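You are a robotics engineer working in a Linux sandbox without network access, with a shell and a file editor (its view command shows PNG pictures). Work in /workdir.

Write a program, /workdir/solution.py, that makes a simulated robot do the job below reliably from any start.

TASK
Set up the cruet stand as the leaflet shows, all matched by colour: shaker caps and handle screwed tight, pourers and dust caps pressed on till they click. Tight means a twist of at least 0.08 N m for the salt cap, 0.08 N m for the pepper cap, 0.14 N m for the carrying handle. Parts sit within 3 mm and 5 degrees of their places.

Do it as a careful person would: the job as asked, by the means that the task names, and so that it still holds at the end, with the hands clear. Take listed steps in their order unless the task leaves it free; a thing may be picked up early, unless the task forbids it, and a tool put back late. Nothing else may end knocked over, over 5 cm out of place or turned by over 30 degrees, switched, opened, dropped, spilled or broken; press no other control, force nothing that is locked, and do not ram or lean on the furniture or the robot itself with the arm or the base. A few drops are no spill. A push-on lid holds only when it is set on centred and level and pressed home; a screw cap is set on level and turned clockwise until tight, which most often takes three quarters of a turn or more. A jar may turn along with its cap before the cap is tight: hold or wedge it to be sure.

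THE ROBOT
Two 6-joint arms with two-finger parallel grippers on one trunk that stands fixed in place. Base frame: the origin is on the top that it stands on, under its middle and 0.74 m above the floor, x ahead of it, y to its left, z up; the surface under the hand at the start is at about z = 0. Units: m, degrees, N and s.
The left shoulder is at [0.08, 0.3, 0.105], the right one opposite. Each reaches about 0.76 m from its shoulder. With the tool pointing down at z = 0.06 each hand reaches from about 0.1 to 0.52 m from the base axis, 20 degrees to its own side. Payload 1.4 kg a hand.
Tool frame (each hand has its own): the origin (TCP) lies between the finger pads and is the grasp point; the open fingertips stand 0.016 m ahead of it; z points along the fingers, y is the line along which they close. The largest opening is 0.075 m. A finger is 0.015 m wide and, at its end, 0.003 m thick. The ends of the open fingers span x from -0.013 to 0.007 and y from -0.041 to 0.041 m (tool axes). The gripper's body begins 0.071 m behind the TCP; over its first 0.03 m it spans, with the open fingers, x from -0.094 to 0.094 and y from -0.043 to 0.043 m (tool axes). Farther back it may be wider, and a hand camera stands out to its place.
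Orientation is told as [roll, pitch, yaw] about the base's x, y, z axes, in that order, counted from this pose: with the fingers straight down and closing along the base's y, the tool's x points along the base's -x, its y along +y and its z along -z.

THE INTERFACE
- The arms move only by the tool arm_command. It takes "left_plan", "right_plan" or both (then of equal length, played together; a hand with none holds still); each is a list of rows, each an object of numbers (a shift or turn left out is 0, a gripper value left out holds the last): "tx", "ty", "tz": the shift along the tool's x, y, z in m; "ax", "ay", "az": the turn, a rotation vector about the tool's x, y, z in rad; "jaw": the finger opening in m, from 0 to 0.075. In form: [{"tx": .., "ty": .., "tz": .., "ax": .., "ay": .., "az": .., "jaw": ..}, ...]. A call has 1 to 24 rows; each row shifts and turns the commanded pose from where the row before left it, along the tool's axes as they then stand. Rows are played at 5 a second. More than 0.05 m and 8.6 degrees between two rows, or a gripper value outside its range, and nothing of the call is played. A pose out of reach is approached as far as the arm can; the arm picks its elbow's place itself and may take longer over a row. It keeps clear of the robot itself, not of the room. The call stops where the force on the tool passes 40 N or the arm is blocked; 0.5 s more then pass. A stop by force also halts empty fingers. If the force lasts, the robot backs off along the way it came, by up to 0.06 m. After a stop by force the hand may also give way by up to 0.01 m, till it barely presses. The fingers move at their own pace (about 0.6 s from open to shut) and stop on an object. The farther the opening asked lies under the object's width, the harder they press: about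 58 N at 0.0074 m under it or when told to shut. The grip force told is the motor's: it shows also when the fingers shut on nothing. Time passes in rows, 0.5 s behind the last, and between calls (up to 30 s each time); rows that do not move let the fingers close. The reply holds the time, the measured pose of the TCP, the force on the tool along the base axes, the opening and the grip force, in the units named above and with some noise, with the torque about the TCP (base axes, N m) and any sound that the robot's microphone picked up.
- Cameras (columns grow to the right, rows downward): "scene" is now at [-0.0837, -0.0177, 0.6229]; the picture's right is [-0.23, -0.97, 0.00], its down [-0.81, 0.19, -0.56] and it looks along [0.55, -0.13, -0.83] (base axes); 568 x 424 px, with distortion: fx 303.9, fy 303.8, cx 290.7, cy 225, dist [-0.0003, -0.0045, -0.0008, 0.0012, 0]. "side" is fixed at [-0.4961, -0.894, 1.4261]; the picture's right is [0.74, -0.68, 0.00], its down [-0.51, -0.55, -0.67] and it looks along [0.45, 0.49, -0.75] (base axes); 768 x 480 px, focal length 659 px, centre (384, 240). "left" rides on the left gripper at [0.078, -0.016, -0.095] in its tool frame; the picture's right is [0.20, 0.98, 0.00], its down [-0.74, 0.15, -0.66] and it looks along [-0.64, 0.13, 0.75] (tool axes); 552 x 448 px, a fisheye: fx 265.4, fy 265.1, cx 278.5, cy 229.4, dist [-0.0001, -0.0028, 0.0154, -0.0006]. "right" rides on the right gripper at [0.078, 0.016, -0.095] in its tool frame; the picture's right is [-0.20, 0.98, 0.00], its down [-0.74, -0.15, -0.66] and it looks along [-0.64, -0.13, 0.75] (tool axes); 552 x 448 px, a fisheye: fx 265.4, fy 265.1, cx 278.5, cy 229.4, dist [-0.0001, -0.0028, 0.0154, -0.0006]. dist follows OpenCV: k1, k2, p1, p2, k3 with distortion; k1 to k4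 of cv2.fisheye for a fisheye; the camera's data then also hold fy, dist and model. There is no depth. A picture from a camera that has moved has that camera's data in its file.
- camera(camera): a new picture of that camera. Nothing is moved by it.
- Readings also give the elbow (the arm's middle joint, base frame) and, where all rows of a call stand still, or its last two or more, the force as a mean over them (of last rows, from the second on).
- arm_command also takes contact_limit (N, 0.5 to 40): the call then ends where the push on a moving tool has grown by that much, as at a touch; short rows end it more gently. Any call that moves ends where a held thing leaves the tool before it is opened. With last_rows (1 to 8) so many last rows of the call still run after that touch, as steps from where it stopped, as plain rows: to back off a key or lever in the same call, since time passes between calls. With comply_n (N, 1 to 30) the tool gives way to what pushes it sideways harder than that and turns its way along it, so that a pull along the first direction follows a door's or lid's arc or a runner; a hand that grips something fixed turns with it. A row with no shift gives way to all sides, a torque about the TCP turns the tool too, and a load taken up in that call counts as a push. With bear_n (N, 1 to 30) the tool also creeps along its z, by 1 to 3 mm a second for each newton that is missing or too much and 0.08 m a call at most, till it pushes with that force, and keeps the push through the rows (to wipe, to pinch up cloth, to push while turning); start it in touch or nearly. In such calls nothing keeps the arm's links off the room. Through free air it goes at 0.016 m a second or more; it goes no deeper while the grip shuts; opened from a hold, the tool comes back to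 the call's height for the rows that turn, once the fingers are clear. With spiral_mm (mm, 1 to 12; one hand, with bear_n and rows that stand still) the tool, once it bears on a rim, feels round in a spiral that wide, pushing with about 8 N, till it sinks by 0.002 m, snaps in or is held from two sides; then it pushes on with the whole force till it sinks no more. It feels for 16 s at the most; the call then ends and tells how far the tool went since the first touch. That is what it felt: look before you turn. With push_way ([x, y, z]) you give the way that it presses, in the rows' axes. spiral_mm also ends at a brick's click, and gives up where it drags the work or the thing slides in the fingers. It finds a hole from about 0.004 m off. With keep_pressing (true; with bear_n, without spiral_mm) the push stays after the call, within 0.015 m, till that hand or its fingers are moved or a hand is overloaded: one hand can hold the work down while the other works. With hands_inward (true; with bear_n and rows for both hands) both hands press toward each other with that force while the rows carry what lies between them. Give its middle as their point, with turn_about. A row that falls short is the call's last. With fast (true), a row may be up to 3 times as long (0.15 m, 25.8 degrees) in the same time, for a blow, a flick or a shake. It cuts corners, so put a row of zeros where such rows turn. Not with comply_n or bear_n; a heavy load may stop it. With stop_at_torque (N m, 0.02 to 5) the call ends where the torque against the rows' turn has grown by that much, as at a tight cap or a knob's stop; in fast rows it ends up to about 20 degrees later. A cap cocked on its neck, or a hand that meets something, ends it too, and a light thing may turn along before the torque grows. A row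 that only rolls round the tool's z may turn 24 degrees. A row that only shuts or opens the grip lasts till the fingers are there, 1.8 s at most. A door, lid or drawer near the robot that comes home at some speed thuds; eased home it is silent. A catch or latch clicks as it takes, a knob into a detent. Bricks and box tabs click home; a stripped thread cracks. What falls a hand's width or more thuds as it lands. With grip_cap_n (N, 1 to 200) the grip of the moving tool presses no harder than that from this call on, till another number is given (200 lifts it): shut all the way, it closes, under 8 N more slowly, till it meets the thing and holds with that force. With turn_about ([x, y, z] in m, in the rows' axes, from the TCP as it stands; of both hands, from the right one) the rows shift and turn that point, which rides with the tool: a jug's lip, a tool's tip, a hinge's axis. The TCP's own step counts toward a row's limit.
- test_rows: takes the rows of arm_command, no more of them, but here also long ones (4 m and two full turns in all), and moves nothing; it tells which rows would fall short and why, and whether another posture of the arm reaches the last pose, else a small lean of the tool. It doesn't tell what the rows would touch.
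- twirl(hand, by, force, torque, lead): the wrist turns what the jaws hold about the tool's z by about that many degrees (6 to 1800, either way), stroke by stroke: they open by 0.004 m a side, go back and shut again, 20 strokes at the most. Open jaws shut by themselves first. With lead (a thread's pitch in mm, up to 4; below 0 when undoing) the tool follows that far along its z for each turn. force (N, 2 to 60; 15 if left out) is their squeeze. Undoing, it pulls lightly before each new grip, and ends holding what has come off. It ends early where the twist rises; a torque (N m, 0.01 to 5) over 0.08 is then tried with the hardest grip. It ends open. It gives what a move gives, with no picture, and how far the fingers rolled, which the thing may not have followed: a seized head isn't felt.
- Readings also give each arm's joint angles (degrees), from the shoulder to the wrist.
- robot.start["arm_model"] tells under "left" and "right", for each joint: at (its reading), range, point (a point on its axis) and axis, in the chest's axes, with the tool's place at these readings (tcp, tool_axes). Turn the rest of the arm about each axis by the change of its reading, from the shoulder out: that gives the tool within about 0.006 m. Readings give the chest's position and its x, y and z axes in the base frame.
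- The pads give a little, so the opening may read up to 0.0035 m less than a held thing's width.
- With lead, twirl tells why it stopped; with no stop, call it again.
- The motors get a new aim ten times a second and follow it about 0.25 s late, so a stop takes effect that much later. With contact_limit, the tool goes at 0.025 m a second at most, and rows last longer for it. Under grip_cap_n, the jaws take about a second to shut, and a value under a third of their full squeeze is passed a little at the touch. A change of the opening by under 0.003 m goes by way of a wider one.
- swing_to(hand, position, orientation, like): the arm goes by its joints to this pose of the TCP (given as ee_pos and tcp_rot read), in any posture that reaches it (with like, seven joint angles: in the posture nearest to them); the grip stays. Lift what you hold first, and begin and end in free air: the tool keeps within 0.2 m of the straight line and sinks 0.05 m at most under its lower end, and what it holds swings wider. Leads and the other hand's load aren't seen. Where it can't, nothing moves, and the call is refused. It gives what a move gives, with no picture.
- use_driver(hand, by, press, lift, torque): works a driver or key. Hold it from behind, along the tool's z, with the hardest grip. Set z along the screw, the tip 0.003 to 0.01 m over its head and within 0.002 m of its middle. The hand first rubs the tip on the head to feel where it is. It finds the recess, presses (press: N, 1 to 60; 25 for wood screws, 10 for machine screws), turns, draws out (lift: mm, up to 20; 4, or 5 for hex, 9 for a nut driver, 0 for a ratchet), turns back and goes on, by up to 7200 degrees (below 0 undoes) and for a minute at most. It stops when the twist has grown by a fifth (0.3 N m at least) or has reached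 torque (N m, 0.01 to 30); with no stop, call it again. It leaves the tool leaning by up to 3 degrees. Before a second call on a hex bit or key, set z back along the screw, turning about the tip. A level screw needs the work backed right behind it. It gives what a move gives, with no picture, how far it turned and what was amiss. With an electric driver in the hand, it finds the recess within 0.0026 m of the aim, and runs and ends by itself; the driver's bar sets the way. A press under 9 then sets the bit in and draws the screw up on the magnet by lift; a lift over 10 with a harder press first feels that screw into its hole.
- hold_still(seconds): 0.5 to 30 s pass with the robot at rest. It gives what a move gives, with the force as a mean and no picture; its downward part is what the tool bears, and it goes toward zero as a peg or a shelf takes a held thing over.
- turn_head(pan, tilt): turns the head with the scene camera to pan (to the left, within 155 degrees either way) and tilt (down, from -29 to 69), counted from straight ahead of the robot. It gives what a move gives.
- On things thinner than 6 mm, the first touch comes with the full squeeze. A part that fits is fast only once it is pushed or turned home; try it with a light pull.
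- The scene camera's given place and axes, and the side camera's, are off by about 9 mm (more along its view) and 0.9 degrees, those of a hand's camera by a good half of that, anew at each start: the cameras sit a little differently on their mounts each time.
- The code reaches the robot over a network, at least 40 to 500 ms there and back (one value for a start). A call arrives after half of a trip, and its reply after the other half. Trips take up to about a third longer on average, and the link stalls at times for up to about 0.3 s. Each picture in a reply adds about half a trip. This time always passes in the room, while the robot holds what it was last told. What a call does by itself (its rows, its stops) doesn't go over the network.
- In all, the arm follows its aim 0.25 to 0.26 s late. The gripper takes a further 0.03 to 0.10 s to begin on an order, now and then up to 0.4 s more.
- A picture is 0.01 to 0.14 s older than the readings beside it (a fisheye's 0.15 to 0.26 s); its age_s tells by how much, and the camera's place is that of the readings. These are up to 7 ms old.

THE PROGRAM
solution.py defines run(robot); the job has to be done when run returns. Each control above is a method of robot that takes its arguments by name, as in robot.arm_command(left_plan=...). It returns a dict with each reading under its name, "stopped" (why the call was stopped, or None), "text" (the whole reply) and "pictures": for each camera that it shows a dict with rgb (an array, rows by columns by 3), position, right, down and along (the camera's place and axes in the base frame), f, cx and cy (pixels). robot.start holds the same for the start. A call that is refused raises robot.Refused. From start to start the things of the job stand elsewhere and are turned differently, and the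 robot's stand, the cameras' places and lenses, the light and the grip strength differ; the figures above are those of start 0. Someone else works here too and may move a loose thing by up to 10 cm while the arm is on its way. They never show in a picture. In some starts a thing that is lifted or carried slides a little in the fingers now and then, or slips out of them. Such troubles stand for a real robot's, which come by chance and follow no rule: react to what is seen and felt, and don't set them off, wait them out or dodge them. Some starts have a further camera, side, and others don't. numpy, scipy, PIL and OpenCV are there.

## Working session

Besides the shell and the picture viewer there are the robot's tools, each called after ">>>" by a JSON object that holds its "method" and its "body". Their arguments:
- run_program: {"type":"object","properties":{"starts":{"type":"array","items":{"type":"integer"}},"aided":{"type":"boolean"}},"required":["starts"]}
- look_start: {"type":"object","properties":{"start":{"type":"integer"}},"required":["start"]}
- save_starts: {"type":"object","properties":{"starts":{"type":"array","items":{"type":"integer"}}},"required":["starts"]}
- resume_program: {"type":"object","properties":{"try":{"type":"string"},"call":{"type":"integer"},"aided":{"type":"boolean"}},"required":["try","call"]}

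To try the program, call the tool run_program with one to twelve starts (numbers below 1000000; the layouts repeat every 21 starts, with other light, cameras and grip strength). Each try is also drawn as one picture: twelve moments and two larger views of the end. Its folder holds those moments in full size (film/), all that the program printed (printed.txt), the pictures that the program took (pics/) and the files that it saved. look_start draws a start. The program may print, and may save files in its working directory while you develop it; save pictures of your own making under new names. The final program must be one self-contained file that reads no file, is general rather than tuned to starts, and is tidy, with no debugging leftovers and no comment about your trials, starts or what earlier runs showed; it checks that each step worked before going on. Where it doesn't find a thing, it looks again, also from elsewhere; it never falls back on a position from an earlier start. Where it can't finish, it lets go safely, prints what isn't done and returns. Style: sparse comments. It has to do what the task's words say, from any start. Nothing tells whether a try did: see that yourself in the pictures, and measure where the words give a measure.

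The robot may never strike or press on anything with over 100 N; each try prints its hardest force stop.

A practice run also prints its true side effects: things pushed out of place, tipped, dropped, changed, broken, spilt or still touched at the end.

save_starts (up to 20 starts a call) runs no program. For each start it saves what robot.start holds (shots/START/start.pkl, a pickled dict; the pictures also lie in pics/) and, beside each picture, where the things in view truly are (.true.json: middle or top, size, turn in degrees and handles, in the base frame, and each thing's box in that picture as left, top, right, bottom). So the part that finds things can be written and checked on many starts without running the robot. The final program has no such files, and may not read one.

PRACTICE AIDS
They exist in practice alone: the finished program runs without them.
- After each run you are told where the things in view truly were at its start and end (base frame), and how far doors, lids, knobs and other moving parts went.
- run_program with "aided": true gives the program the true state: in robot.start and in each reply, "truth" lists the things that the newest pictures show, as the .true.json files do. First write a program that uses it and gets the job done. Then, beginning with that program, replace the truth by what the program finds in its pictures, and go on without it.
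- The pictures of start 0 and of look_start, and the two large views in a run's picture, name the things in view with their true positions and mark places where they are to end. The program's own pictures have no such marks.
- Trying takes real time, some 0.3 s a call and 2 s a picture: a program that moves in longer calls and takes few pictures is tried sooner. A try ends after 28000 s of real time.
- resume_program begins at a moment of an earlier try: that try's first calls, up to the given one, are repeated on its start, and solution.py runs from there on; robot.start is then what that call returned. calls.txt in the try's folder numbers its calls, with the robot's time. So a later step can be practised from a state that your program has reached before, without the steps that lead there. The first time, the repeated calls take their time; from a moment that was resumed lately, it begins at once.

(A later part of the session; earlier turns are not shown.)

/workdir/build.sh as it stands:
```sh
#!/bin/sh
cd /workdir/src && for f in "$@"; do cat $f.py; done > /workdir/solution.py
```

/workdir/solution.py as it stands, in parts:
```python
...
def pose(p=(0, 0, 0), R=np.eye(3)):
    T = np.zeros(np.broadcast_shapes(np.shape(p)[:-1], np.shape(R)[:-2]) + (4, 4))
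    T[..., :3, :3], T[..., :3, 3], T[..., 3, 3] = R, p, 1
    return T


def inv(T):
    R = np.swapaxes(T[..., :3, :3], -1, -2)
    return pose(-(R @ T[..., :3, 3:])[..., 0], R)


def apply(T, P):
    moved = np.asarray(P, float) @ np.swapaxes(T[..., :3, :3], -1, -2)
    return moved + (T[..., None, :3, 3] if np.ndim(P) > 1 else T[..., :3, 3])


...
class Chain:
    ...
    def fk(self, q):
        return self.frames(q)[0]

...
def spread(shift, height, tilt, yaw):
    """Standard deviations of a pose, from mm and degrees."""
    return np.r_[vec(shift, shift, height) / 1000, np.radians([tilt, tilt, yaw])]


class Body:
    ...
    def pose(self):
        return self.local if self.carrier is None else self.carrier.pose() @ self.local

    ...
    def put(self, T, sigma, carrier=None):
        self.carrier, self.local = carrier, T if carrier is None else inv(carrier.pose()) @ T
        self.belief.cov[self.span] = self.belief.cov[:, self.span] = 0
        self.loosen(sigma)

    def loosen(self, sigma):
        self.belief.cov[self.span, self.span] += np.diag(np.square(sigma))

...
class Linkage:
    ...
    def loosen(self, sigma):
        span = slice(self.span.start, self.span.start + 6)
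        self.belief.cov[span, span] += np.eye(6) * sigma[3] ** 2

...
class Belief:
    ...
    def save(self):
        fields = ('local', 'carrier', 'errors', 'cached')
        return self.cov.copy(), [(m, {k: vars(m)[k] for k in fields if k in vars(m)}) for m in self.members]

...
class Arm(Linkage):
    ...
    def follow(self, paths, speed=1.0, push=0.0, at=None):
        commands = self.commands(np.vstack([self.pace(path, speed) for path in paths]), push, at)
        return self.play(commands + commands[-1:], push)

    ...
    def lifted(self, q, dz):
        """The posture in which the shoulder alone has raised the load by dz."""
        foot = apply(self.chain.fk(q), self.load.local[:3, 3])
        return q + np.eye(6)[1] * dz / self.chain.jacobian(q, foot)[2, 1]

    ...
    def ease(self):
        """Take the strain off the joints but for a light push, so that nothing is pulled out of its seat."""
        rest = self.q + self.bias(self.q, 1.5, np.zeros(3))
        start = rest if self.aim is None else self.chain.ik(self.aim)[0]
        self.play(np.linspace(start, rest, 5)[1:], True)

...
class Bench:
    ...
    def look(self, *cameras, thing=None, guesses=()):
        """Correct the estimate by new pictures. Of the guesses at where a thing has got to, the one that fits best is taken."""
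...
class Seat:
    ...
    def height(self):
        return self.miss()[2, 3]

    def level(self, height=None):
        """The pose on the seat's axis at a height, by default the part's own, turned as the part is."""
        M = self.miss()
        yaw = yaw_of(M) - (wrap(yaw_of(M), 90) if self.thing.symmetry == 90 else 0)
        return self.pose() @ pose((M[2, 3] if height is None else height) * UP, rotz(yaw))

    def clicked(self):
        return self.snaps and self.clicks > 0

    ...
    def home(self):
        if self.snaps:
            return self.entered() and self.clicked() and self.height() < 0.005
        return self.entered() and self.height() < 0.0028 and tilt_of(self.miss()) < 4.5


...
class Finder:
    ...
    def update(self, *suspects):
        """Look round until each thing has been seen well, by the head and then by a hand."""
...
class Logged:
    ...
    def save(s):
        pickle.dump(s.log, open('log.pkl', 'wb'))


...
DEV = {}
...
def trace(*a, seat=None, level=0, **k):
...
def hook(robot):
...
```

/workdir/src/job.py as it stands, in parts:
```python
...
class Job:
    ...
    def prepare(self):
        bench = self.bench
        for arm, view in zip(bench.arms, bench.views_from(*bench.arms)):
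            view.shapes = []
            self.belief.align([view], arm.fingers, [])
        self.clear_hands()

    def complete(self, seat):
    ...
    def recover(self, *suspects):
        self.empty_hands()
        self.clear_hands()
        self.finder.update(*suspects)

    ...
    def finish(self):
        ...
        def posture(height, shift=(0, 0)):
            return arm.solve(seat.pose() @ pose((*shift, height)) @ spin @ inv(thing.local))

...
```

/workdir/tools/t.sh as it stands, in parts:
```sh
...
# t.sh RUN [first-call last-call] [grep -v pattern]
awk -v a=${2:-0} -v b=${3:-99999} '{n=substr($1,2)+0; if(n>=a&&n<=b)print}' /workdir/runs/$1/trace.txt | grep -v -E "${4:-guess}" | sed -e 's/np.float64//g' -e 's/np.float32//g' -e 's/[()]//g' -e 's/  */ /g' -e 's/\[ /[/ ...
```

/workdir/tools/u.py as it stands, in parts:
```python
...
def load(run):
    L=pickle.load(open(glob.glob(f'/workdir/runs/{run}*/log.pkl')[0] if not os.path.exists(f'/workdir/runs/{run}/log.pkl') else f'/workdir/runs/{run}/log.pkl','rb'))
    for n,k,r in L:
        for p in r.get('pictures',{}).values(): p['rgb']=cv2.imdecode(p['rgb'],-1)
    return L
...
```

```bash
cd /workdir; n=$(grep -n "== oil pourer" runs/030_start308/trace.txt | head -1 | cut -d: -f1); tail -n +$n runs/030_start308/trace.txt | grep -v "guess " | sed 's/np.float64//g' | cut -c1-220 | head -130
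```

```text
[606 1109s] == oil pourer 
[606 1109s] pick left 30 21.0 
[610 1119s]       sees oil pourer [((0.6), (0.85), (1.0)), ((0.56), (0.73), (1.0))] 
[613 1123s]       sees oil pourer [((0.67), (0.92), (1.0))] 
[615 1127s]       sees oil pourer [((0.65), (0.77), (1.0))] 
[615 1127s] reach miss [ 2.5 -2.6  3. ] 
[617 1130s]       sees oil pourer [((0.71), (0.78), (1.0))] 
[617 1130s] reach miss [ 0.   1.1 -0.2] 
[618 1132s] width 24.6 26.0 
[620 1134s]       sees oil pourer [((0.77), (0.74), (0.83))] 
[620 1134s]    hold changed [-0.7  0.4 -0.2] 2.6 
[622 1139s]       sees oil pourer [((0.77), (0.75), (0.82))] 
[622 1139s]    hold changed [ 0.  -0.   0.1] 0.5 
[624 1139s]       sees oil cruet [((0.72), (0.59), (0.74)), ((0.61), (0.92), (0.73))] 
[629 1147s]       sees oil pourer [((0.76), (0.79), (0.84)), ((0.64), (0.78), (0.45))] 
[629 1147s]    hold changed [ 0.2 -0.  -0.4] 0.3 
[639 1165s]       sees oil pourer [((0.72), (0.75), (0.84)), ((0.7), (0.83), (0.43))] 
[639 1165s]    hold changed [ 0.5 -0.  -0.6] 0.2 
[639 1165s] entry miss [-0.6  1.4] tilt 0.8 yaw 0.3 h 11.6 | est [-2.1  1.9 25.6] t1.3 y22.8 true [-2.  2. 25.] t1 y-146
[648 1182s]       sees oil pourer [((0.72), (0.79), (0.85)), ((0.66), (0.8), (0.44))] 
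[648 1182s]    hold changed [-0.1  0.   0.2] 0.6 
[648 1182s] entry miss [-0.8 -0.3] tilt 0.7 yaw -0.3 h 8.3 | est [-1.5  0.3 22.3] t0.8 y22.2 true [-1.  0. 22.] t1 y-146
[649 1188s] in 8 | est [-0.  -0.5 11.5] t1.0 y22.2 true [ 0.  0. 12.] t3 y-146
[652 1191s]       sees oil pourer [((0.69), (0.73), (0.67)), ((0.68), (1.0), (0.24))] 
[652 1191s]    hold changed [ 1.  -0.1 -0.4] 2.5 
[652 1191s] down | est [0.3 0.1 0.3] t3.4 y22.9 true [2. 0. 1.] t1 y-147
[653 1195s] push 5 [ 6.2 -3.2 11.2] | est [ 0.1  0.4 -0.4] t3.4 y23.0 true [1. 0. 0.] t1 y-147
[654 1197s] push 9 [ 4.2 -3.  13.1] | est [-0.3  0.5 -0.9] t3.3 y23.0 true [1. 0. 0.] t1 y-147
[660 1202s]       sees oil pourer [((0.66), (0.92), (0.84)), ((0.71), (1.0), (0.81))] 
[660 1202s] released | est [-0.2 -0.  -0.1] t0.1 y22.2 true [0. 0. 0.] t0 y-147
[664 1210s]       sees oil pourer [((0.65), (0.96), (0.86))] 
[666 1213s]       sees oil pourer [((0.67), (0.95), (0.84))] 
[666 1213s] reach miss [2.3 2.1 4.9] 
[668 1216s]       sees oil pourer [((0.68), (0.92), (0.85))] 
[668 1216s] reach miss [-0.5 -0.5 -1.1] 
[670 1220s] push 3.0 [ 4.6 -2.9  6.5] | est [-0.2  0.   0. ] t0.4 y22.0 true [0. 0. 0.] t0 y-147
[671 1222s] push 6.0 [ 3.2 -1.5  9.4] | est [-0.2  0.   0. ] t0.4 y22.0 true [0. 0. 0.] t0 y-147
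[672 1223s] push 9.0 [ 3.8 -3.4 12.1] | est [-0.2  0.   0. ] t0.4 y22.0 true [0. 0. 0.] t0 y-147
[673 1225s] push 12.0 [ 0.   0.3 13.3] | est [-0.2  0.   0. ] t0.4 y22.0 true [0. 0. 0.] t0 y-147
[677 1229s]       sees oil pourer [((0.67), (0.96), (0.85))] 
[680 1233s]       sees oil pourer [((0.7), (0.96), (0.84))] 
[682 1236s]       sees oil pourer [((0.71), (0.85), (0.82))] 
[682 1236s] reach miss [3.6 4.1 4.1] 
[684 1239s]       sees oil pourer [((0.72), (0.85), (0.82))] 
[684 1239s] reach miss [ 0.4 -0.8  0.4] 
[686 1244s] push 3.0 [ 5.3 -2.7  8.8] | est [-0.3  0.2  0.2] t0.6 y21.1 true [0. 0. 0.] t0 y-147
[687 1245s] push 8.7 [ 0.6 -0.8 10.5] | est [-0.3  0.2  0.2] t0.6 y21.1 true [0. 0. 0.] t0 y-147
[688 1246s] push 14.3 [ 1.7 -0.7 16.7] | est [-0.3  0.2  0.2] t0.6 y21.1 true [0. 0. 0.] t0 y-147
[689 1248s] push 20.0 [ 1.6 -1.1 22.3] | est [-0.3  0.2  0.2] t0.6 y21.1 true [0. 0. 0.] t0 y-147
[694 1253s]       sees oil pourer [((0.74), (0.99), (0.83))] 
[694 1253s] TROUBLE the oil pourer does not go home 
[698 1260s] base 0.84 
[698 1260s]       try oil pourer [452.3  63.5 152.2] t1 0.51 [0.5] 
[698 1260s]       try oil pourer [452.4  63.4 151.6] t1 0.50 [0.5] 
[698 1260s]       try oil pourer [125.2 591.3  10.5] t90 0.25 [0.4] 
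[698 1260s]       try oil pourer [ 345.4 -693.9   10.6] t90 0.23 [0.5] 
[698 1260s]       try oil pourer [ 507.3 -595.5   10.6] t90 0.20 [0.4] 
[698 1260s]       try oil pourer [117.1 577.   24.7] t0 0.31 [0.4] 
[698 1260s] examined oct*0 vct*1 ssr*1 psr*1 opr:2 vpr*2 scp*1 pcp*0 odcp*2 vdcp*3 che*6 cpu117
[698 1260s] visit oil pourer [452.5  64.4 152.6] 
[701 1267s]       try oil pourer [453.2  63.2 149.6] t1 0.55 [0.5 0.5] 
[701 1267s]       try oil pourer [453.6  63.2 149.2] t1 0.55 [0.5 0.5] 
[701 1267s]       try oil pourer [308.7 253.5  36.7] t0 0.30 [0.4 0.3] 
[701 1267s]       try oil pourer [386.1  70.5  50.6] t90 0.33 [0.5] 
[701 1267s]       try oil pourer [306.9 269.2  22.6] t90 0.19 [0.2 0.3] 
[701 1267s] examined oct*0 vct*1 ssr*1 psr*1 opr*2 vpr*2 scp*1 pcp*0 odcp*2 vdcp*3 che*6 cpu119
[702 1270s] == oil pourer 
[702 1270s] pick left 30 23.0 
[705 1274s]       sees oil pourer [((0.65), (0.95), (0.72)), ((0.51), (0.97), (0.83))] 
[708 1278s]       sees oil pourer [((0.66), (0.9), (0.85))] 
[710 1282s]       sees oil pourer [((0.67), (0.92), (0.84))] 
[710 1282s] reach miss [ 2.  -0.3  4.9] 
[712 1284s]       sees oil pourer [((0.7), (0.8), (0.83))] 
[712 1284s] reach miss [-0.4 -0.3 -0.5] 
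[713 1287s] width 24.6 26.0 
[715 1289s]       sees oil pourer [((0.57), (0.43), (0.84))] 
[715 1289s]    hold changed [ 0.7 -0.  -1.1] 3.7 
[717 1292s]       sees oil pourer [((0.55), (0.43), (0.85))] 
[717 1292s]    hold changed [ 0.3 -0.  -0.4] 0.9 
[719 1292s]       sees oil cruet [((0.19), (0.65), (0.74)), ((0.18), (0.68), (0.74))] 
[719 1292s] TROUBLE the oil cruet is not seen where it should be 
[722 1297s]       sees oil pourer [((0.53), (0.4), (0.85)), ((0.54), (0.45), (0.45))] 
[722 1297s]    hold changed [ 0.1 -0.  -0. ] 0.7 
[726 1310s]    TEXT stopped in row 10 (left hand): the held thing left the tool; the commanded pose is now the measured one  
[734 1320s] base 0.86 
[734 1320s]       try oil cruet [453.3  63.2  78.7] t1 0.16 [0.2] 
[734 1320s]       try oil cruet [452.   63.   79.1] t0 0.16 [0.2] 
[734 1320s]       try oil cruet [457.2 332.1  32.9] t90 0.71 [0.8] 
[734 1320s]       try oil cruet [484.7 320.1  32. ] t91 0.64 [0.7] 
[734 1320s]       try oil cruet [457.8 295.9  69.3] t1 0.26 [0.3] 
[734 1320s]       try oil cruet [374.6 303.2  68.7] t0 0.26 [0.3] 
[734 1320s]       try oil cruet [ 433.8 -614.4   20.4] t90 0.17 [0.4] 
[734 1320s]       try oil pourer [394.3 364.   33.2] t90 0.41 [0.5] 
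[734 1320s]       try oil pourer [397.4 376.2  22.6] t90 0.48 [0.6] 
[734 1320s]       try oil pourer [397.5 366.   36.8] t0 0.44 [0.5] 
[734 1320s]       try oil pourer [126.4 596.8  10.8] t90 0.21 [0.4] 
[734 1320s]       try oil pourer [ 507.3 -596.3   10.6] t90 0.12 [0.3] 
[734 1320s] examined oct:5 vct*1 ssr*1 psr*1 opr:18 vpr*2 scp*1 pcp*0 odcp*2 vdcp*3 che*7 cpu128
[734 1320s] visit oil pourer [397.1 377.1  22.6] 
[737 1329s]       try oil cruet [459.1 331.3  33.1] t89 0.63 [0.7 0.6] 
[737 1329s]       try oil cruet [451.9  62.9  79. ] t0 0.16 [0.2] 
[737 1329s]       try oil cruet [486.9 317.1  32.7] t91 0.58 [0.6 0.6] 
[737 1329s]       try oil cruet [464.7 324.1  68.7] t0 0.10 [0.2 0.1] 
[737 1329s]       try oil cruet [ 118.1 -607.8   21.1] t90 0.16 [0.  0.5] 
[737 1329s]       try oil pourer [395.1 364.7  22.5] t90 0.17 [0.4 0.1] 
[737 1329s]       try oil pourer [395.  365.2  36. ] t87 0.45 [0.5 0.5] 
[737 1329s]       try oil pourer [397.8 355.5  21.6] t92 0.42 [0.3 0.5] 
[737 1329s]       try oil pourer [395.7 362.8  36.7] t0 0.34 [0.6 0.2] 
[737 1329s]       try oil pourer [ 117.7 -600.9   10.6] t90 0.29 [0.5] 
[737 1329s] examined oct*3 vct*1 ssr*1 psr*1 opr:4 vpr*2 scp*1 pcp*0 odcp*3 vdcp*3 che*7 cpu131
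[737 1329s] visit oil pourer [394.8 365.8  36.5] 
[739 1336s]       try oil pourer [395.3 364.   33. ] t88 0.48 [0.5 0.4 0.5] 
[739 1336s]       try oil pourer [395.3 364.   33. ] t88 0.49 [0.5 0.5 0.5] 
[739 1336s]       try oil pourer [487.8 297.   22.5] t90 0.47 [0.8 0.4] 
[739 1336s]       try oil pourer [399.9 372.3  24. ] t87 0.32 [0.5 0.1 0.6] 
[739 1336s]       try oil pourer [401.8 359.8  36.7] t0 0.28 [0.5 0.3 0.2] 
[739 1336s]       try oil pourer [490.3 293.7  36.7] t0 0.35 [0.5 0.6 0.3] 
[739 1336s] examined oct*2 vct*1 ssr*1 psr*1 opr:3 vpr*2 scp*1 pcp*0 odcp*3 vdcp*3 che*7 cpu132
[739 1336s] visit oil pourer [395.4 364.5  32.3] 
[742 1346s]       try oil pourer [394.6 363.7  33.1] t88 0.51 [0.5 0.4 0.5 0.5] 
[742 1346s]       try oil pourer [394.7 363.7  33.2] t88 0.51 [0.4 0.4 0.5 0.5] 
[742 1346s]       try oil pourer [394.5 361.5  24.1] t87 0.18 [0.2 0.2 0.1 0.3] 
[742 1346s]       try oil pourer [395.4 364.3  36.7] t0 0.26 [0.6 0.2 0.2 0.2] 
[742 1346s]       try oil pourer [ -58.  -198.3   10.6] t90 -0.12 [0.1 0.2] 
[742 1346s] examined oct*2 vct*1 ssr*1 psr*1 opr:3 vpr*2 scp*1 pcp*0 odcp*3 vdcp*3 che*6 cpu135
[743 1349s] == oil pourer 
[743 1349s] TROUBLE the oil pourer or its seat has not been found 
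[747 1359s] base 0.87 
[747 1359s]       try oil pourer [393.3 363.3  34.2] t88 0.42 [0.5] 
[747 1359s]       try oil pourer [403.6 370.8  22.7] t90 0.57 [0.7] 
```

```bash
cd /workdir && grep -n "clicks" -B6 -A6 src/bench.py; grep -h -A22 "slid off" runs/030_start299/trace.txt | grep -v guess | sed 's/np.float64//g' | cut -c1-170 | head -30
```

```text
19-        try:
20-            reply = getattr(self.robot, name)(**arguments)
21-        except self.robot.Refused as refusal:
22-            raise Refusal(f'{name} was refused: {refusal}') from None
23-        heard = str(reply.get('heard'))
24-        if self.fitting:
25:            self.fitting.clicks += heard.count('snap') + heard.count('click') - heard.count('pop')
26-        for arm in self.arms if name != 'camera' else ():
27-            arm.take(reply)
28-        return reply
29-
30-    def other(self, arm):
31-        return self.arms[arm is self.arms[0]]
[287 512s] TROUBLE the fingers have slid off the salt cap 
[288 513s]    TEXT stopped in row 1 (left hand): the held thing left the tool; the commanded pose is now the measured one  
[295 524s] base 0.89 
[295 524s]       try salt cap [367.9  29.   86. ] t1 0.51 [0.5] 
[295 524s]       try salt cap [366.8  28.8  87.5] t1 0.51 [0.5] 
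[295 524s] examined oct*1 vct*2 ssr*1 psr*1 opr*1 vpr*1 scp:1 pcp*1 odcp*1 vdcp*2 che*3 cpu58
[295 524s] visit salt cap [367.7  29.   86.2] 
[298 531s]       try salt cap [368.2  28.5  86.3] t1 0.64 [0.5 0.7] 
[298 531s]       try salt cap [367.8  28.5  86.9] t1 0.64 [0.5 0.7] 
[298 531s]       try salt cap [434.   61.8  55.9] t89 0.02 [0.  0.1] 
[298 531s]       try salt cap [394.3 305.2  18.4] t0 -0.02 [-0.1  0.1] 
[298 531s] examined oct*2 vct*2 ssr*1 psr*1 opr*2 vpr*1 scp*1 pcp*1 odcp*1 vdcp*2 che*3 cpu60
[299 534s] == salt cap 
[299 534s] stroke left 20 6.0 150 
[302 538s]       sees salt cap [((0.66), (0.83), (1.0))] 
[304 542s]       sees salt cap [((0.7), (0.74), (1.0))] 
[304 542s] reach miss [-1.7  1.9  6.4] 
[306 544s]       sees salt cap [((0.68), (0.77), (1.0))] 
[306 544s] reach miss [-0.2 -0.6 -2.2] 
[307 547s] width 33.9 35.0 
```

```bash
cd /workdir && python3 - <<'E'
import pickle,re
L=pickle.load(open('runs/030_start308/log.pkl','rb'))
for i in list(range(647,662))+list(range(712,728)):
    n,k,r=L[i]
    t=[l for l in r.get('text','').split('\n') if l.strip() and not re.match(r'(left_|right_|chest|head pan|truth|(left|right) joints allow)',l)]
    tr={x['name']:x for x in r.get('truth',[])}
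    print(i,n,r.get('time_s'),repr(r.get('heard')),r.get('left_wrist_force'),r.get('left_width'),' | '.join(t)[:200],[(m,tr[m]['centre'],tr[m].get('tilt')) for m in('oil pourer','oil cruet') if m in tr and n=='camera'])
print([ (i,n,r.get('heard')) for i,(n,k,r) in enumerate(L) if r.get('heard')])
E
python3 tools/pv.py 4 r030_start308 651 652 660 694 712 715 719 722 && cp out/m.png out/m1.png
```

```text
647 camera None None None None taken [('oil pourer', [0.442, 0.07, 0.175], 1), ('oil cruet', [0.443, 0.07, 0.081], 0)]
648 camera None None None None taken [('oil pourer', [0.442, 0.07, 0.175], 1), ('oil cruet', [0.443, 0.07, 0.081], 0)]
649 arm_command 1187.7 None [-3.7, 1.9, -1.2] 0.0246 time_s: 1187.7 []
650 arm_command 1190.9 None [7.4, -3.4, 6.7] 0.0246 time_s: 1190.9 []
651 camera None None None None taken [('oil pourer', [0.446, 0.07, 0.154], 1), ('oil cruet', [0.444, 0.07, 0.081], 1)]
652 camera None None None None taken [('oil pourer', [0.446, 0.07, 0.154], 1), ('oil cruet', [0.444, 0.07, 0.081], 1)]
653 arm_command 1195.4 None [6.2, -3.2, 11.2] 0.0246 time_s: 1195.4 []
654 arm_command 1196.9 None [4.2, -3.0, 13.1] 0.0246 time_s: 1196.9 []
655 arm_command 1198.3 None [-1.3, 0.9, 0.4] 0.0246 time_s: 1198.3 []
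656 arm_command 1199.3 None [-0.6, 0.4, -0.2] 0.0397 time_s: 1199.3 []
657 swing_to 1200.2 None [-1.7, 0.6, -1.2] 0.0397 time_s: 1200.2 []
658 arm_command 1202.0 None [0.5, 0.8, -4.4] 0.0397 time_s: 1202.0 []
659 camera None None None None taken [('oil pourer', [0.443, 0.07, 0.153], 0), ('oil cruet', [0.443, 0.07, 0.081], 0)]
660 camera None None None None taken [('oil pourer', [0.443, 0.07, 0.153], 0), ('oil cruet', [0.443, 0.07, 0.081], 0)]
661 arm_command 1207.3 None [0.3, -0.8, -3.3] 0.0397 time_s: 1207.3 []
712 camera None None None None taken [('oil pourer', [0.444, 0.07, 0.153], 0), ('oil cruet', [0.444, 0.07, 0.081], 0)]
713 arm_command 1286.9 None [0.4, 0.4, 4.1] 0.0246 time_s: 1286.9 []
714 arm_command 1288.9 None [-10.2, 5.7, -8.6] 0.0246 time_s: 1288.9 []
715 camera None None None None taken [('oil pourer', [0.439, 0.073, 0.178], 1), ('oil cruet', [0.438, 0.074, 0.106], 1)]
716 arm_command 1291.9 None [-10.0, 6.5, -9.9] 0.0246 time_s: 1291.9 []
717 camera None None None None taken [('oil pourer', [0.44, 0.073, 0.195], 3), ('oil cruet', [0.437, 0.075, 0.123], 3)]
718 camera None None None None taken [('oil pourer', [0.44, 0.073, 0.195], 3), ('oil cruet', [0.437, 0.075, 0.123], 3)]
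719 camera None None None None taken [('oil pourer', [0.44, 0.073, 0.195], 3), ('oil cruet', [0.437, 0.075, 0.123], 3)]
720 arm_command 1296.6 None [-10.0, 6.2, -11.1] 0.0246 time_s: 1296.6 []
721 camera None None None None taken [('oil pourer', [0.437, 0.074, 0.222], 4), ('oil cruet', [0.433, 0.077, 0.15], 4)]
722 camera None None None None taken [('oil pourer', [0.437, 0.074, 0.223], 4), ('oil cruet', [0.433, 0.077, 0.15], 4)]
723 arm_command 1303.7 None [-3.4, 0.1, 17.6] 0.0338 time_s: 1303.7 []
724 arm_command 1306.1 None [-6.9, 1.3, 21.4] 0.0338 time_s: 1306.1 []
725 swing_to 1307.1 None [-3.4, -0.3, 1.0] 0.0317 time_s: 1307.1 []
726 arm_command 1309.5 None [-2.3, -1.5, 0.2] 0.0102 time_s: 1309.5 | stopped in row 10 (left hand): the held thing left the tool; the commanded pose is now the measured one []
727 swing_to 1310.3 None [-0.4, -0.2, 0.9] 0.009 time_s: 1310.3 []
[]
```

```bash
cd /workdir && python3 - <<'E'
import pickle,re,glob,collections
tot=collections.Counter()
for f in sorted(glob.glob('runs/02[015]_start*/log.pkl')+glob.glob('runs/030_start*/log.pkl')+glob.glob('runs/01[78]_start*/log.pkl')):
    try: L=pickle.load(open(f,'rb'))
    except Exception as e: continue
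    h=[(i,n[:3],r.get('heard')) for i,(n,k,r) in enumerate(L) if r.get('heard')]
    for x in h: tot[(x[1],str(x[2]))]+=1
    if [x[2] for x in h]!=['snap']*4: print(f[5:-8],h)
print(tot)
E
```

```text
017_start23 [(531, 'arm', 'snap'), (532, 'arm', 'pop'), (579, 'arm', 'snap'), (621, 'arm', 'snap'), (673, 'arm', 'snap')]
017_start28 [(584, 'arm', 'snap'), (633, 'arm', 'snap'), (634, 'swi', 'pop'), (699, 'arm', 'snap'), (735, 'arm', 'snap')]
017_start34 [(656, 'arm', 'snap'), (752, 'arm', 'snap'), (843, 'arm', 'snap')]
020_start98 [(589, 'arm', 'snap'), (629, 'arm', 'snap'), (664, 'arm', 'snap'), (683, 'arm', 'pop')]
030_start308 []
Counter({('arm', 'snap'): 186, ('arm', 'pop'): 2, ('swi', 'pop'): 1})
```

View /workdir/out/m1.png

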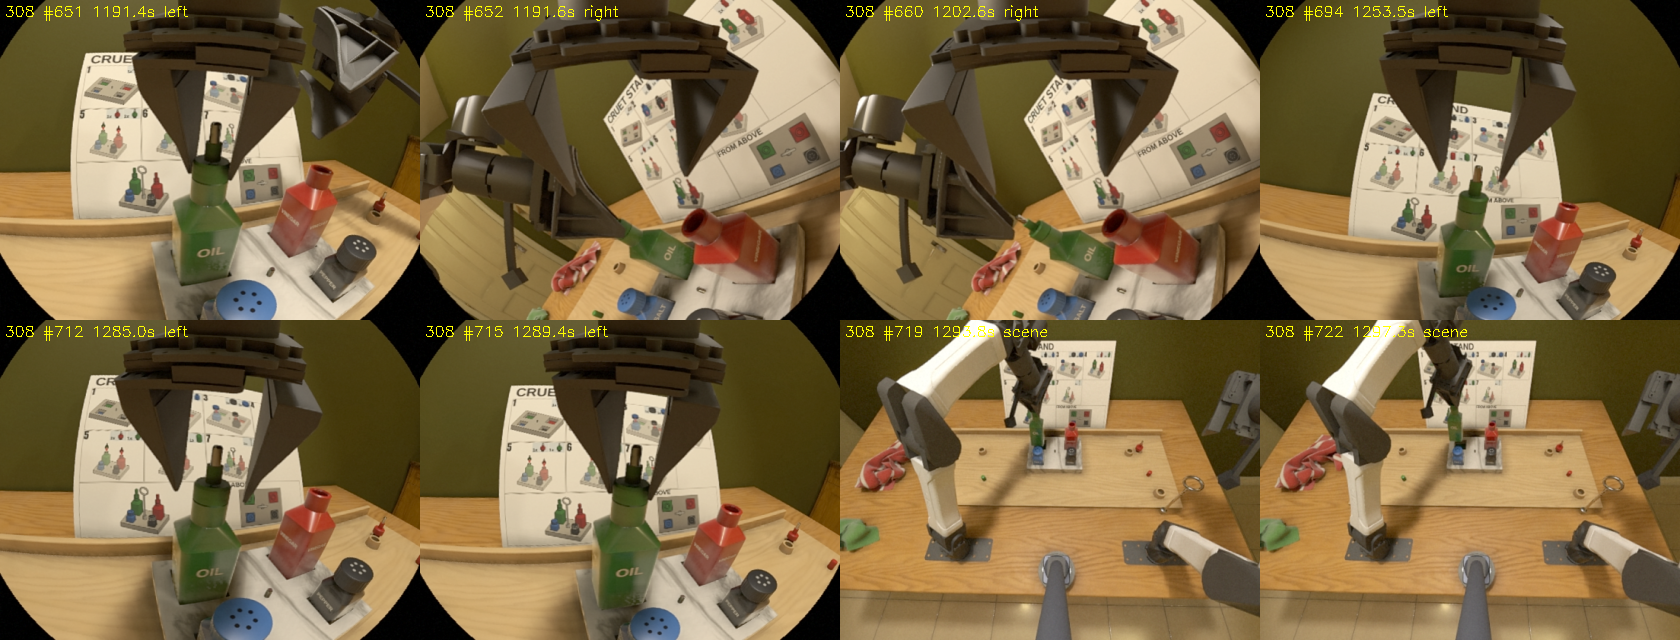

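```bash
cd /workdir; grep -n "def look" -A48 src/bench.py; grep -n "class Body" -A60 src/belief.py | head -120; grep -n "def push" -A34 src/job.py; grep -c "push " runs/02[015]_start*/trace.txt | tr '\n' ' '; echo; grep -h "push 3.0\|push 20\|push 12" runs/02[015]_start*/trace.txt runs/030*/trace.txt | cut -c1-150
```

```text
78:    def look(self, *cameras, thing=None, guesses=()):
79-        """Correct the estimate by new pictures. Of the guesses at where a thing has got to, the one that fits best is taken."""
80-        views = self.views_from(*cameras)
81-        before, best, extents = self.belief.save(), None, []
82-        for guess in (None, *guesses):
83-            self.belief.restore(before)
84-            if guess:
85-                thing.put(*guess)
86-            sightings = self.agree(views)
87-            own = [s for s in sightings if s.body is thing]
88-            extents.append(1 + sum(s.w.sum() for s in own))
89-            score = quality(own) * np.sqrt(min(extents[-1] / extents[0], 1))
90-            if best is None or score > best[0] + 0.04:
91-                best = score, sightings, self.belief.save()
92-            trace('      guess', thing and thing.name, '%.2f' % score, level=2)
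93-            if best[0] > 0.7:
94-                break
95-        self.belief.restore(best[2])
96-        return best[1]
97-
98-    def agree(self, views):
99-        """Align with the views; where one does not fit, doubt the arm that took it and then leave it out."""
100-        before = self.belief.save()
101-        for doubt in (0.6, 2.0, None):
102-            sightings = self.belief.align(views, self.scene(), self.scene())
103-            poor = [v for v in views if quality([s for s in sightings if s.view is v]) < 0.36]
104-            if not poor:
105-                return sightings
106-            self.belief.restore(before)
107-            for view in poor if doubt else ():
108-                (view.camera.carrier or view.camera).loosen(spread(4, 4, 1, 1) * doubt)
109-        views = [v for v in views if v not in poor]
110-        return self.belief.align(views, self.scene(), self.scene())
111-
112-    def clearance(self, arm, q, jaw, moved=(), spare=(), now=True, droop=0.0):
113-        """Least distance of the arm at each posture from everything, and the same with some grace for what may be near.
114-        Unless it is for now, the hand counts as empty and the other arm as parked. A load may hang lower by droop."""
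115-        hand, (links, link_radii), T = arm.hand_balls(jaw), arm.link_balls(q), arm.chain.fk(q)
116-        if arm.load and now:
117-            skin = apply(arm.load.local, arm.load.skin) - droop * arm.pose()[2, :3]
118-            hand = np.vstack([np.c_[skin, np.zeros(len(skin))], hand])
119-        P = np.concatenate([apply(T, hand[:, :3]), links], 1)
120-        radii = np.r_[hand[:, 3], link_radii]
121-        hard = P[..., 2] - radii
122-        hard[:, :len(hand)] -= self.ceiling
123-        soft = hard + 0.012
124-        poses = dict(moved)
125-        obstacles = [(b.shape, poses.get(b, b.pose()), b in spare or b is self.board)
126-                     for b in self.scene() if b in poses or not b.rides_on(arm)]
14:class Body:
15-    """A shape with an uncertain pose, which may ride on an arm or on another body."""
16-
17-    def __init__(self, belief, shape=None, name=''):
18-        self.belief, self.shape, self.name = belief, shape, name
19-        self.local, self.carrier = None, None
20-        self.girth = shape and np.prod(np.ptp(shape.corners, axis=0) / 2) ** (1 / 3)
21-        self.span = belief.enrol(self, np.zeros(6))
22-
23-    def known(self):
24-        return self.local is not None and (not isinstance(self.carrier, Body) or self.carrier.known())
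25-
26-    def pose(self):
27-        return self.local if self.carrier is None else self.carrier.pose() @ self.local
28-
29-    def motion(self, at):
30-        """How a point riding on the body shifts, and how the body turns, with each unknown."""
31-        if self.carrier is None:
32-            G, R = np.zeros((6, len(self.belief.cov))), np.eye(3)
33-        else:
34-            G, R = self.carrier.motion(at), self.carrier.pose()[:3, :3]
35-        G[:, self.span] += np.block([[R, skew(self.pose()[:3, 3] - at) @ R], [0 * R, R]])
36-        return G
37-
38-    def nudge(self, d):
39-        if self.local is not None:
40-            self.local = pose(self.local[:3, 3] + d[:3], expm(d[3:]) @ self.local[:3, :3])
41-
42-    def put(self, T, sigma, carrier=None):
43-        self.carrier, self.local = carrier, T if carrier is None else inv(carrier.pose()) @ T
44-        self.belief.cov[self.span] = self.belief.cov[:, self.span] = 0
45-        self.loosen(sigma)
46-
47-    def loosen(self, sigma):
48-        self.belief.cov[self.span, self.span] += np.diag(np.square(sigma))
49-
50-    def centre(self):
51-        return apply(self.pose(), self.shape.middle)
52-
53-    def rides_on(self, other):
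54-        return self.carrier is other or isinstance(self.carrier, Body) and self.carrier.rides_on(other)
55-
56-
57-class Linkage:
58-    """An arm as it truly stands: its readings plus errors that the pictures bring to light."""
59-
60-    WANDER = np.radians([0.12, 0.12, 0.12, 0.2, 0.2, 0.25])
61-    MIDDLE = np.radians([0, 10, 100, 50, 0, 0])
62-
63-    def __init__(self, belief, chain, q):
64-        self.belief, self.chain, self.q, self.errors = belief, chain, q, np.zeros(24)
65-        offsets, gains, sag = [1, 1, 1, 2.5, 2.5, 3], [0.4, 0.4, 0.4, 0.6, 0.6, 0.6], [0, 1.5, 1.5, 4, 4, 4]
66-        self.span = belief.enrol(self, np.r_[np.radians(offsets + gains + sag), self.WANDER])
67-        self.cached = None
68-
69-    def basis(self, q):
70-        T, points, axes = self.chain.frames(q)
71-        lever = np.cross(axes, apply(T, vec(-0.035, 0, -0.1)) - points)[:, 2]
72-        return np.hstack([np.eye(6), np.diag(q - self.MIDDLE), np.diag(lever), np.eye(6)])
73-
74-    def error(self, q):
315:    def push(self, arm, seat, forces):
316-        for force in forces:
317-            if seat.clicked():
318-                break
319-            reply = arm.glide(raised(arm.pose(), -0.002), push=force, at=apply(inv(arm.pose()), seat.pose()[:3, 3]))
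320-            trace('push', force, vec(*reply[arm.side + '_wrist_force']), seat=seat)
321-            if reply['stopped']:
322-                break
323-
324-    def press(self, seat):
325-        bench, thing = self.bench, seat.thing
326-        for most in (12, 20, None):
327-            if seat.home():
328-                return
329-            plan = most and plan_grasp(bench, thing, SEATED_GRIPS.get(thing.kind, thing.grips))
330-            if not plan:
331-                seat.stuck = not seat.clicked()
332-                raise Trouble(f'the {thing.name} does not go home')
333-            arm, grip, hold = plan
334-            thing.tried.append((arm, grip))
335-            self.reach_for(arm, thing, grip, lambda: thing.pose() @ hold, (2.5, 3.5, 2))
336-            arm.set_jaw(0, 28)
337-            if arm.width > 0.004:
338-                self.push(arm, seat, np.linspace(3, most if seat.snaps else most / 3, 4))
339-            self.release(arm)
340-            self.jostled(thing)
341-            self.expect(thing, arm, guesses=[(seat.level(0), spread(0.5, 1, 0.4, 2), seat.host)])
342-
343-    def turn(self, arm, seat, angle, step, limit=1.6):
344-        """Turn the gripped part clockwise in steps. True once the wrist falls behind by more than the limit, in degrees."""
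345-        bench, thing, frame = self.bench, seat.thing, seat.level()
346-        angles = np.arange(angle + 1.0)
347-        path, margins = arm.chain.ik(frame @ pose(np.outer(-seat.pitch * angles / 360, UP), rotz(-angles)) @ inv(frame) @ arm.pose())
348-        room = bench.clearance(arm, path[::5], arm.grip.opening(False), spare=[thing])[0]
349-        free = (margins[::5] > 1.5) & (room > min(room[0], 0.004) - 0.003)
runs/020_start100/trace.txt:4 runs/020_start101/trace.txt:3 runs/020_start88/trace.txt:2 runs/020_start89/trace.txt:3 runs/020_start92/trace.txt:1 runs/020_start93/trace.txt:1 runs/020_start95/trace.txt:2 runs/020_start97/trace.txt:1 runs/020_start98/trace.txt:1 runs/020_start99/trace.txt:1 runs/021_start105/trace.txt:2 runs/021_start106/trace.txt:2 runs/021_start107/trace.txt:1 runs/021_start112/trace.txt:0 runs/021_start115/trace.txt:2 runs/021_start117/trace.txt:2 runs/021_start119/trace.txt:1 runs/021_start120/trace.txt:0 runs/021_start122/trace.txt:2 runs/021_start123/trace.txt:1 runs/021_start124/trace.txt:0 runs/021_start125/trace.txt:1 runs/025_start241/trace.txt:1 runs/025_start242/trace.txt:0 runs/025_start248/trace.txt:1 runs/025_start252/trace.txt:0 runs/025_start253/trace.txt:0 runs/025_start257/trace.txt:2 runs/025_start260/trace.txt:0 runs/025_start261/trace.txt:1 runs/025_start264/trace.txt:0 runs/025_start266/trace.txt:0 
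[732 1473s] push 3.0 [0.8 0.4 3.9] | est [ 0.1 -0.4  0.8] t0.2 y-14.7 true [ 0.  0. -0.] t0 y-160
[669 1176s] push 3.0 [ 3.7 -3.4  7.3] | est [0.2 0.  0.2] t0.1 y-126.0 true [0. 0. 0.] t0 y-116
[670 1220s] push 3.0 [ 4.6 -2.9  6.5] | est [-0.2  0.   0. ] t0.4 y22.0 true [0. 0. 0.] t0 y-147
[673 1225s] push 12.0 [ 0.   0.3 13.3] | est [-0.2  0.   0. ] t0.4 y22.0 true [0. 0. 0.] t0 y-147
[686 1244s] push 3.0 [ 5.3 -2.7  8.8] | est [-0.3  0.2  0.2] t0.6 y21.1 true [0. 0. 0.] t0 y-147
[689 1248s] push 20.0 [ 1.6 -1.1 22.3] | est [-0.3  0.2  0.2] t0.6 y21.1 true [0. 0. 0.] t0 y-147
[784 1453s] push 3.0 [-2.3  0.7  7.4] | est [-0.2 -0.  -0.1] t1.4 y6.6 true [-65.  31. -72.] t90 y91
[787 1457s] push 12.0 [-0.3 -0.2 15.3] | est [-0.2 -0.  -0.1] t1.4 y6.6 true [-61.  35. -88.] t103 y109
[801 1481s] push 3.0 [-1.2  1.7  5. ] | est [ 0.1  0.7 -0.5] t1.5 y5.9 true [-63.  35. -72.] t90 y44
[804 1485s] push 20.0 [ 0.7 -1.6 21.5] | est [ 0.1  0.7 -0.5] t1.5 y5.9 true [-65.  29. -87.] t101 y109
[1014 1929s] push 3.0 [-0.3  0.9  3.7] | est [ 0.9  2.7 -1.2] t2.4 y-23.0 true [-62.  36. -72.] t90 y93
[1017 1933s] push 12.0 [-0.6  0.  15.5] | est [ 0.9  2.7 -1.2] t2.4 y-23.0 true [-63.  31. -88.] t103 y135
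[1028 1948s] push 3.0 [-0.2 -0.9  3.9] | est [ 0.8  2.4 -1.5] t1.9 y-23.0 true [-63.  36. -72.] t90 y91
[1031 1952s] push 20.0 [ 2.   0.8 20.1] | est [ 0.8  2.4 -1.5] t1.9 y-23.0 true [-62.  32. -88.] t103 y136
[1140 2149s] push 3.0 [-0.1 -2.1  4.9] | est [-0.2  0.2  0. ] t0.1 y-0.6 true [-62.  37. -72.] t90 y87
[1143 2153s] push 12.0 [-0.2  0.3 13.5] | est [-0.2  0.2  0. ] t0.1 y-0.6 true [-63.  31. -88.] t103 y138
[1156 2172s] push 3.0 [-0.1  0.5  5.1] | est [-4.1  2.2 -0.4] t0.2 y-0.6 true [-64.  33. -72.] t91 y93
[1159 2176s] push 20.0 [ 0.5 -1.2 22.1] | est [-4.1  2.2 -0.4] t0.2 y-0.6 true [-64.  30. -85.] t100 y132
```

```bash
cd /workdir && grep -n "host" src/find.py; grep -n "def update" -A50 src/find.py; grep -n "def scene" -A8 src/bench.py; grep -n "def views_from" -A22 src/bench.py
```

```text
155:                 for seat in self.seats.values() if seat.host is base and not seat.pitch]
179:        if seat.host.known() and thing.tried:
180:            guesses.append((seat.pose() @ pose(seat.rest * UP), seat.host))
233:            if seat.host is self.base and (seat.thing.colour in family or DARK in family and not seat.pitch):
67:    def update(self, *suspects):
68-        """Look round until each thing has been seen well, by the head and then by a hand."""
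69-        bench = self.bench
70-        for thing in self.things:
71-            thing.loosen(spread(1.5, 0, 0, 2) * (thing.carrier is bench.board))
72-            if not thing.known() or thing in suspects:
73-                self.sure.discard(thing)
74-                thing.fit = 0.0
75-        for camera in self.vantages():
76-            self.examine(bench.views_from(camera)[0], camera is not None)
77-            unsure = [thing for thing in self.things if thing not in self.sure and (thing.kind == 'handle' or not thing.known())]
78-            bench.ceiling = max([thing.shape.high[2] + 0.033 for thing in unsure], default=0)
79-        for thing in self.things:
80-            if thing not in self.sure and thing.fit < thing.good:
81-                thing.local = None
82-        bench.ceiling = max([thing.shape.high[2] + 0.033 for thing in self.things if not thing.known()], default=0)
83-        bench.turn_head(0, 60)
84-        self.views = []
85-
86-    def lost(self):
87-        return [thing for thing in [self.base] + self.things if not thing.known()]
88-
89-    def vantages(self):
90-        bench = self.bench
91-        for pan in (0, -45, 45):
92-            if not pan or self.lost():
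93-                bench.turn_head(pan, 60)
94-                yield None
95-        while self.fresh and self.base.known():
96-            arm = self.fresh.pop(0)
97-            for offset, distance in (((0, 0.12, 0.03), 0.34), ((-0.06, 0.25, 0.03), 0.28)):
98-                yield from self.visit(around(apply(self.base.pose(), vec(*offset) * (1, arm.outward, 1)), 0.06), distance, 50)
99-        spots = [vec(x, side * y, 0.03) for x, y in SEARCH_SPOTS for side in (-1, 1)]
100-        visits = dict.fromkeys(self.things, 0)
101-        while self.base.known():
102-            waiting = [thing for thing in self.things if thing.known() and thing not in self.sure and visits[thing] < 3]
103-            if self.lost() and spots and not any(thing.kind == 'handle' or thing.fit < thing.good for thing in waiting):
104-                yield from self.visit(around(spots.pop(0), 0.06), 0.3, 50)
105-            elif waiting:
106-                thing = max(waiting, key=lambda thing: (thing.kind == 'handle', thing.fit < thing.good, -visits[thing]))
107-                eyes = [view.pose()[:3, 3] for view in self.views[-1:] if visits[thing]]
108-                lying = 'cap' in thing.kind and 60 < tilt_of(thing.pose()) < 120
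109-                eyes = [thing.centre() + np.cross(thing.pose()[:3, 2], UP)] if lying else eyes
110-                visits[thing] += 1
111-                trace('visit', thing.name, thing.centre() * 1000)
112-                points = apply(thing.pose(), thing.skin[::len(thing.skin) // 12])
113-                yield from self.visit(points, 0.15 + 1.2 * thing.shape.radius, 35 if lying else 50, through=[thing], unlike=eyes)
114-            else:
115-                break
116-
117-    def visit(self, points, distance, elevation, **wishes):
33:    def scene(self):
34-        return [body for body in [self.board, self.base] + self.things if body.known()]
35-
36-    def on_board(self, P, margin=0.0):
37-        return np.all(np.abs(apply(inv(self.board.pose()), P)[..., :2]) < vec(0.165, 0.43) - margin, -1)
38-
39-    def floor(self, P, shape=None):
40-        """The height of the table, the board or the base under each point of a shape."""
41-        if not self.board.known():
56:    def views_from(self, *arms):
57-        """New pictures from the hands' cameras and, for None, from the head's."""
58-        time.sleep(0.35)
59-        pictures = []
60-        for arm in arms:
61-            name = arm.side if arm else 'scene'
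62-            pictures.append(Picture(self.call('camera', camera=name)['pictures'][name]))
63-            if arm:
64-                arm.moved_to(arm.chain.ik(pictures[-1].given @ inv(arm.mount))[0])
65-            elif not self.head.known():
66-                self.head.put(pictures[-1].given, spread(7, 8, 0.7, 0.7))
67-        return [self.view(picture, arm) for picture, arm in zip(pictures, arms)]
68-
69-    def view(self, picture, arm):
70-        shapes = [(PALM, a.pose()) for a in self.arms] + [(f.shape, f.pose()) for a in self.arms for f in a.fingers]
71-        shapes += [(MAST, np.eye(4))] + [(PEDESTAL, pose(a.chain.foot)) for a in self.arms]
72-        balls = []
73-        for a in self.arms:
74-            rest = a.balls(a.posture())[2 * len(FINGER_BALLS) + len(PALM_BALLS):]
75-            balls += [rest[6:] if a is arm else rest + (0, 0, 0, 0.002), [(*(a.chain.foot - (0, 0, z)), 0.058) for z in (0, 0.06)]]
76-        return View(picture, arm.camera if arm else self.head, shapes, np.vstack(balls))
77-
78-    def look(self, *cameras, thing=None, guesses=()):
```

```bash
cd /workdir && grep -n "spread(0.5, 1, 0.4, 2)" src/*.py && tools/e <<'E'
sub('arm', '''        """The posture in which the shoulder alone has raised the load by dz."""
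        foot = apply(self.chain.fk(q), self.load.local[:3, 3])
''', '''        """The posture in which the shoulder alone has raised the load, or else the TCP, by dz."""
        foot = apply(self.chain.fk(q), self.load.local[:3, 3] if self.load else np.zeros(3))
''')
sub('job', "spread(0.5, 1, 0.4, 2)", "ON_SEAT", 0)
sub('job', "HOVER = 0.010\n", "ON_SEAT = spread(0.5, 1, 0.4, 2)\nHOVER = 0.010\n")
sub('job', """                self.push(arm, seat, np.linspace(3, most if seat.snaps else most / 3, 4))
""", """                self.push(arm, seat, np.linspace(3, most if seat.snaps else most / 3, 4))
                if seat.snaps and most == 20 and not seat.clicked():
                    self.tug(arm, seat)
""")
sub('job', """    def turn(self, arm, seat, angle, step, limit=1.6):
""", '''    def tug(self, arm, seat):
        """A click may go unheard. Lifted a little, a part that is fast takes its cruet along."""
        bench, thing = self.bench, seat.thing
        neck = next(s for s in self.seats if s.thing.kind == 'pourer' and s.thing in (thing, seat.host))
        cruet, rest = neck.host, neck.host.pose()
        neck.thing.put(neck.level(0), ON_SEAT, cruet)
        arm.ease()
        down, start, seated = arm.posture(), arm.pose(), seat.level(0)
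        arm.follow([np.array([down, arm.lifted(down, 0.009)])], 0.06)
        lift = arm.pose() @ inv(start)
        thing.put(lift @ seated, spread(1, 1, 1, 2), bench.base)
        cruet.loosen(spread(0, 2, 0.5, 0))
        bench.look(arm, None, thing=cruet, guesses=[(lift @ rest, spread(1, 2, 1, 2), bench.base)])
        seat.clicks = int(seat.height() < 0.0035 < (cruet.pose() - rest)[2, 3])
        trace('tug', seat.clicks, 'hand', 1000 * (arm.pose() - start)[:3, 3], 'cruet', 1000 * (cruet.pose() - rest)[:3, 3], 'truly', DEV['robot'].truth[cruet.name]['centre'], seat=seat)
        arm.follow([np.array([arm.posture(), down])], 0.06, push=1.5, at=apply(inv(start), seated[:3, 3]))
        cruet.put(rest, ON_SEAT, bench.base)
        thing.put(seated, ON_SEAT, seat.host)
        self.push(arm, seat, (5, 9))

    def turn(self, arm, seat, angle, step, limit=1.6):
''')
E
cat > src/x9.py <<'E'


def run(robot):
    cv2.setNumThreads(1)
    robot = hook(robot)
    job = Job(robot)
    DEV['job'] = job
    call, push, tug, heard, tugged = Bench.call, Job.push, Job.tug, {}, set()

    def deaf(self, name, **k):
        seat = self.fitting
        before = seat and seat.clicks
        reply = call(self, name, **k)
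        if seat and seat.snaps and seat not in tugged:
            heard[seat] = heard.get(seat, 0) + seat.clicks - before
            seat.clicks = before
        return reply

    def lazy(self, arm, seat, forces):
        if seat in tugged or not seat.snaps or 'oil' in seat.thing.name:
            push(self, arm, seat, forces)

    def told(self, arm, seat):
        tugged.add(seat)
        trace('TUG', seat.thing.name, 'truly clicked', heard.get(seat))
        tug(self, arm, seat)
    Bench.call, Job.push, Job.tug = deaf, lazy, told
    for seat in job.seats:
        if seat.snaps and 'vinegar' in seat.thing.name:
            seat.rest = 0.005
    try:
        job.prepare()
        job.finder.update()
        for seat in job.seats[4:10]:
            job.complete(seat)
        job.recover()
        print('home', [seat.home() for seat in job.seats[4:10]])
    except Exception as trouble:
        print(trouble)
        traceback.print_exc()
    job.finish()
    robot.save()
E
./build.sh geo vision parts belief arm bench things plan find job dev x9 && python3 -c "import ast;ast.parse(open('solution.py').read())" && grep -n "def spread" -A4 src/*.py; grep -n "def tug" -A22 src/job.py
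```

```text
src/job.py:305:        self.detach(arm, seat.level(seat.rest), spread(0.5, 1, 0.4, 2), seat.host)
src/job.py:341:            self.expect(thing, arm, guesses=[(seat.level(0), spread(0.5, 1, 0.4, 2), seat.host)])
src/belief.py:9:def spread(shift, height, tilt, yaw):
src/belief.py-10-    """Standard deviations of a pose, from mm and degrees."""
src/belief.py-11-    return np.r_[vec(shift, shift, height) / 1000, np.radians([tilt, tilt, yaw])]
src/belief.py-12-
src/belief.py-13-
346:    def tug(self, arm, seat):
347-        """A click may go unheard. Lifted a little, a part that is fast takes its cruet along."""
348-        bench, thing = self.bench, seat.thing
349-        neck = next(s for s in self.seats if s.thing.kind == 'pourer' and s.thing in (thing, seat.host))
350-        cruet, rest = neck.host, neck.host.pose()
351-        neck.thing.put(neck.level(0), ON_SEAT, cruet)
352-        arm.ease()
353-        down, start, seated = arm.posture(), arm.pose(), seat.level(0)
354-        arm.follow([np.array([down, arm.lifted(down, 0.009)])], 0.06)
355-        lift = arm.pose() @ inv(start)
356-        thing.put(lift @ seated, spread(1, 1, 1, 2), bench.base)
357-        cruet.loosen(spread(0, 2, 0.5, 0))
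358-        bench.look(arm, None, thing=cruet, guesses=[(lift @ rest, spread(1, 2, 1, 2), bench.base)])
359-        seat.clicks = int(seat.height() < 0.0035 < (cruet.pose() - rest)[2, 3])
360-        trace('tug', seat.clicks, 'hand', 1000 * (arm.pose() - start)[:3, 3], 'cruet', 1000 * (cruet.pose() - rest)[:3, 3], 'truly', DEV['robot'].truth[cruet.name]['centre'], seat=seat)
361-        arm.follow([np.array([arm.posture(), down])], 0.06, push=1.5, at=apply(inv(start), seated[:3, 3]))
362-        cruet.put(rest, ON_SEAT, bench.base)
363-        thing.put(seated, ON_SEAT, seat.host)
364-        self.push(arm, seat, (5, 9))
365-
366-    def turn(self, arm, seat, angle, step, limit=1.6):
367-        """Turn the gripped part clockwise in steps. True once the wrist falls behind by more than the limit, in degrees."""
368-        bench, thing, frame = self.bench, seat.thing, seat.level()
```

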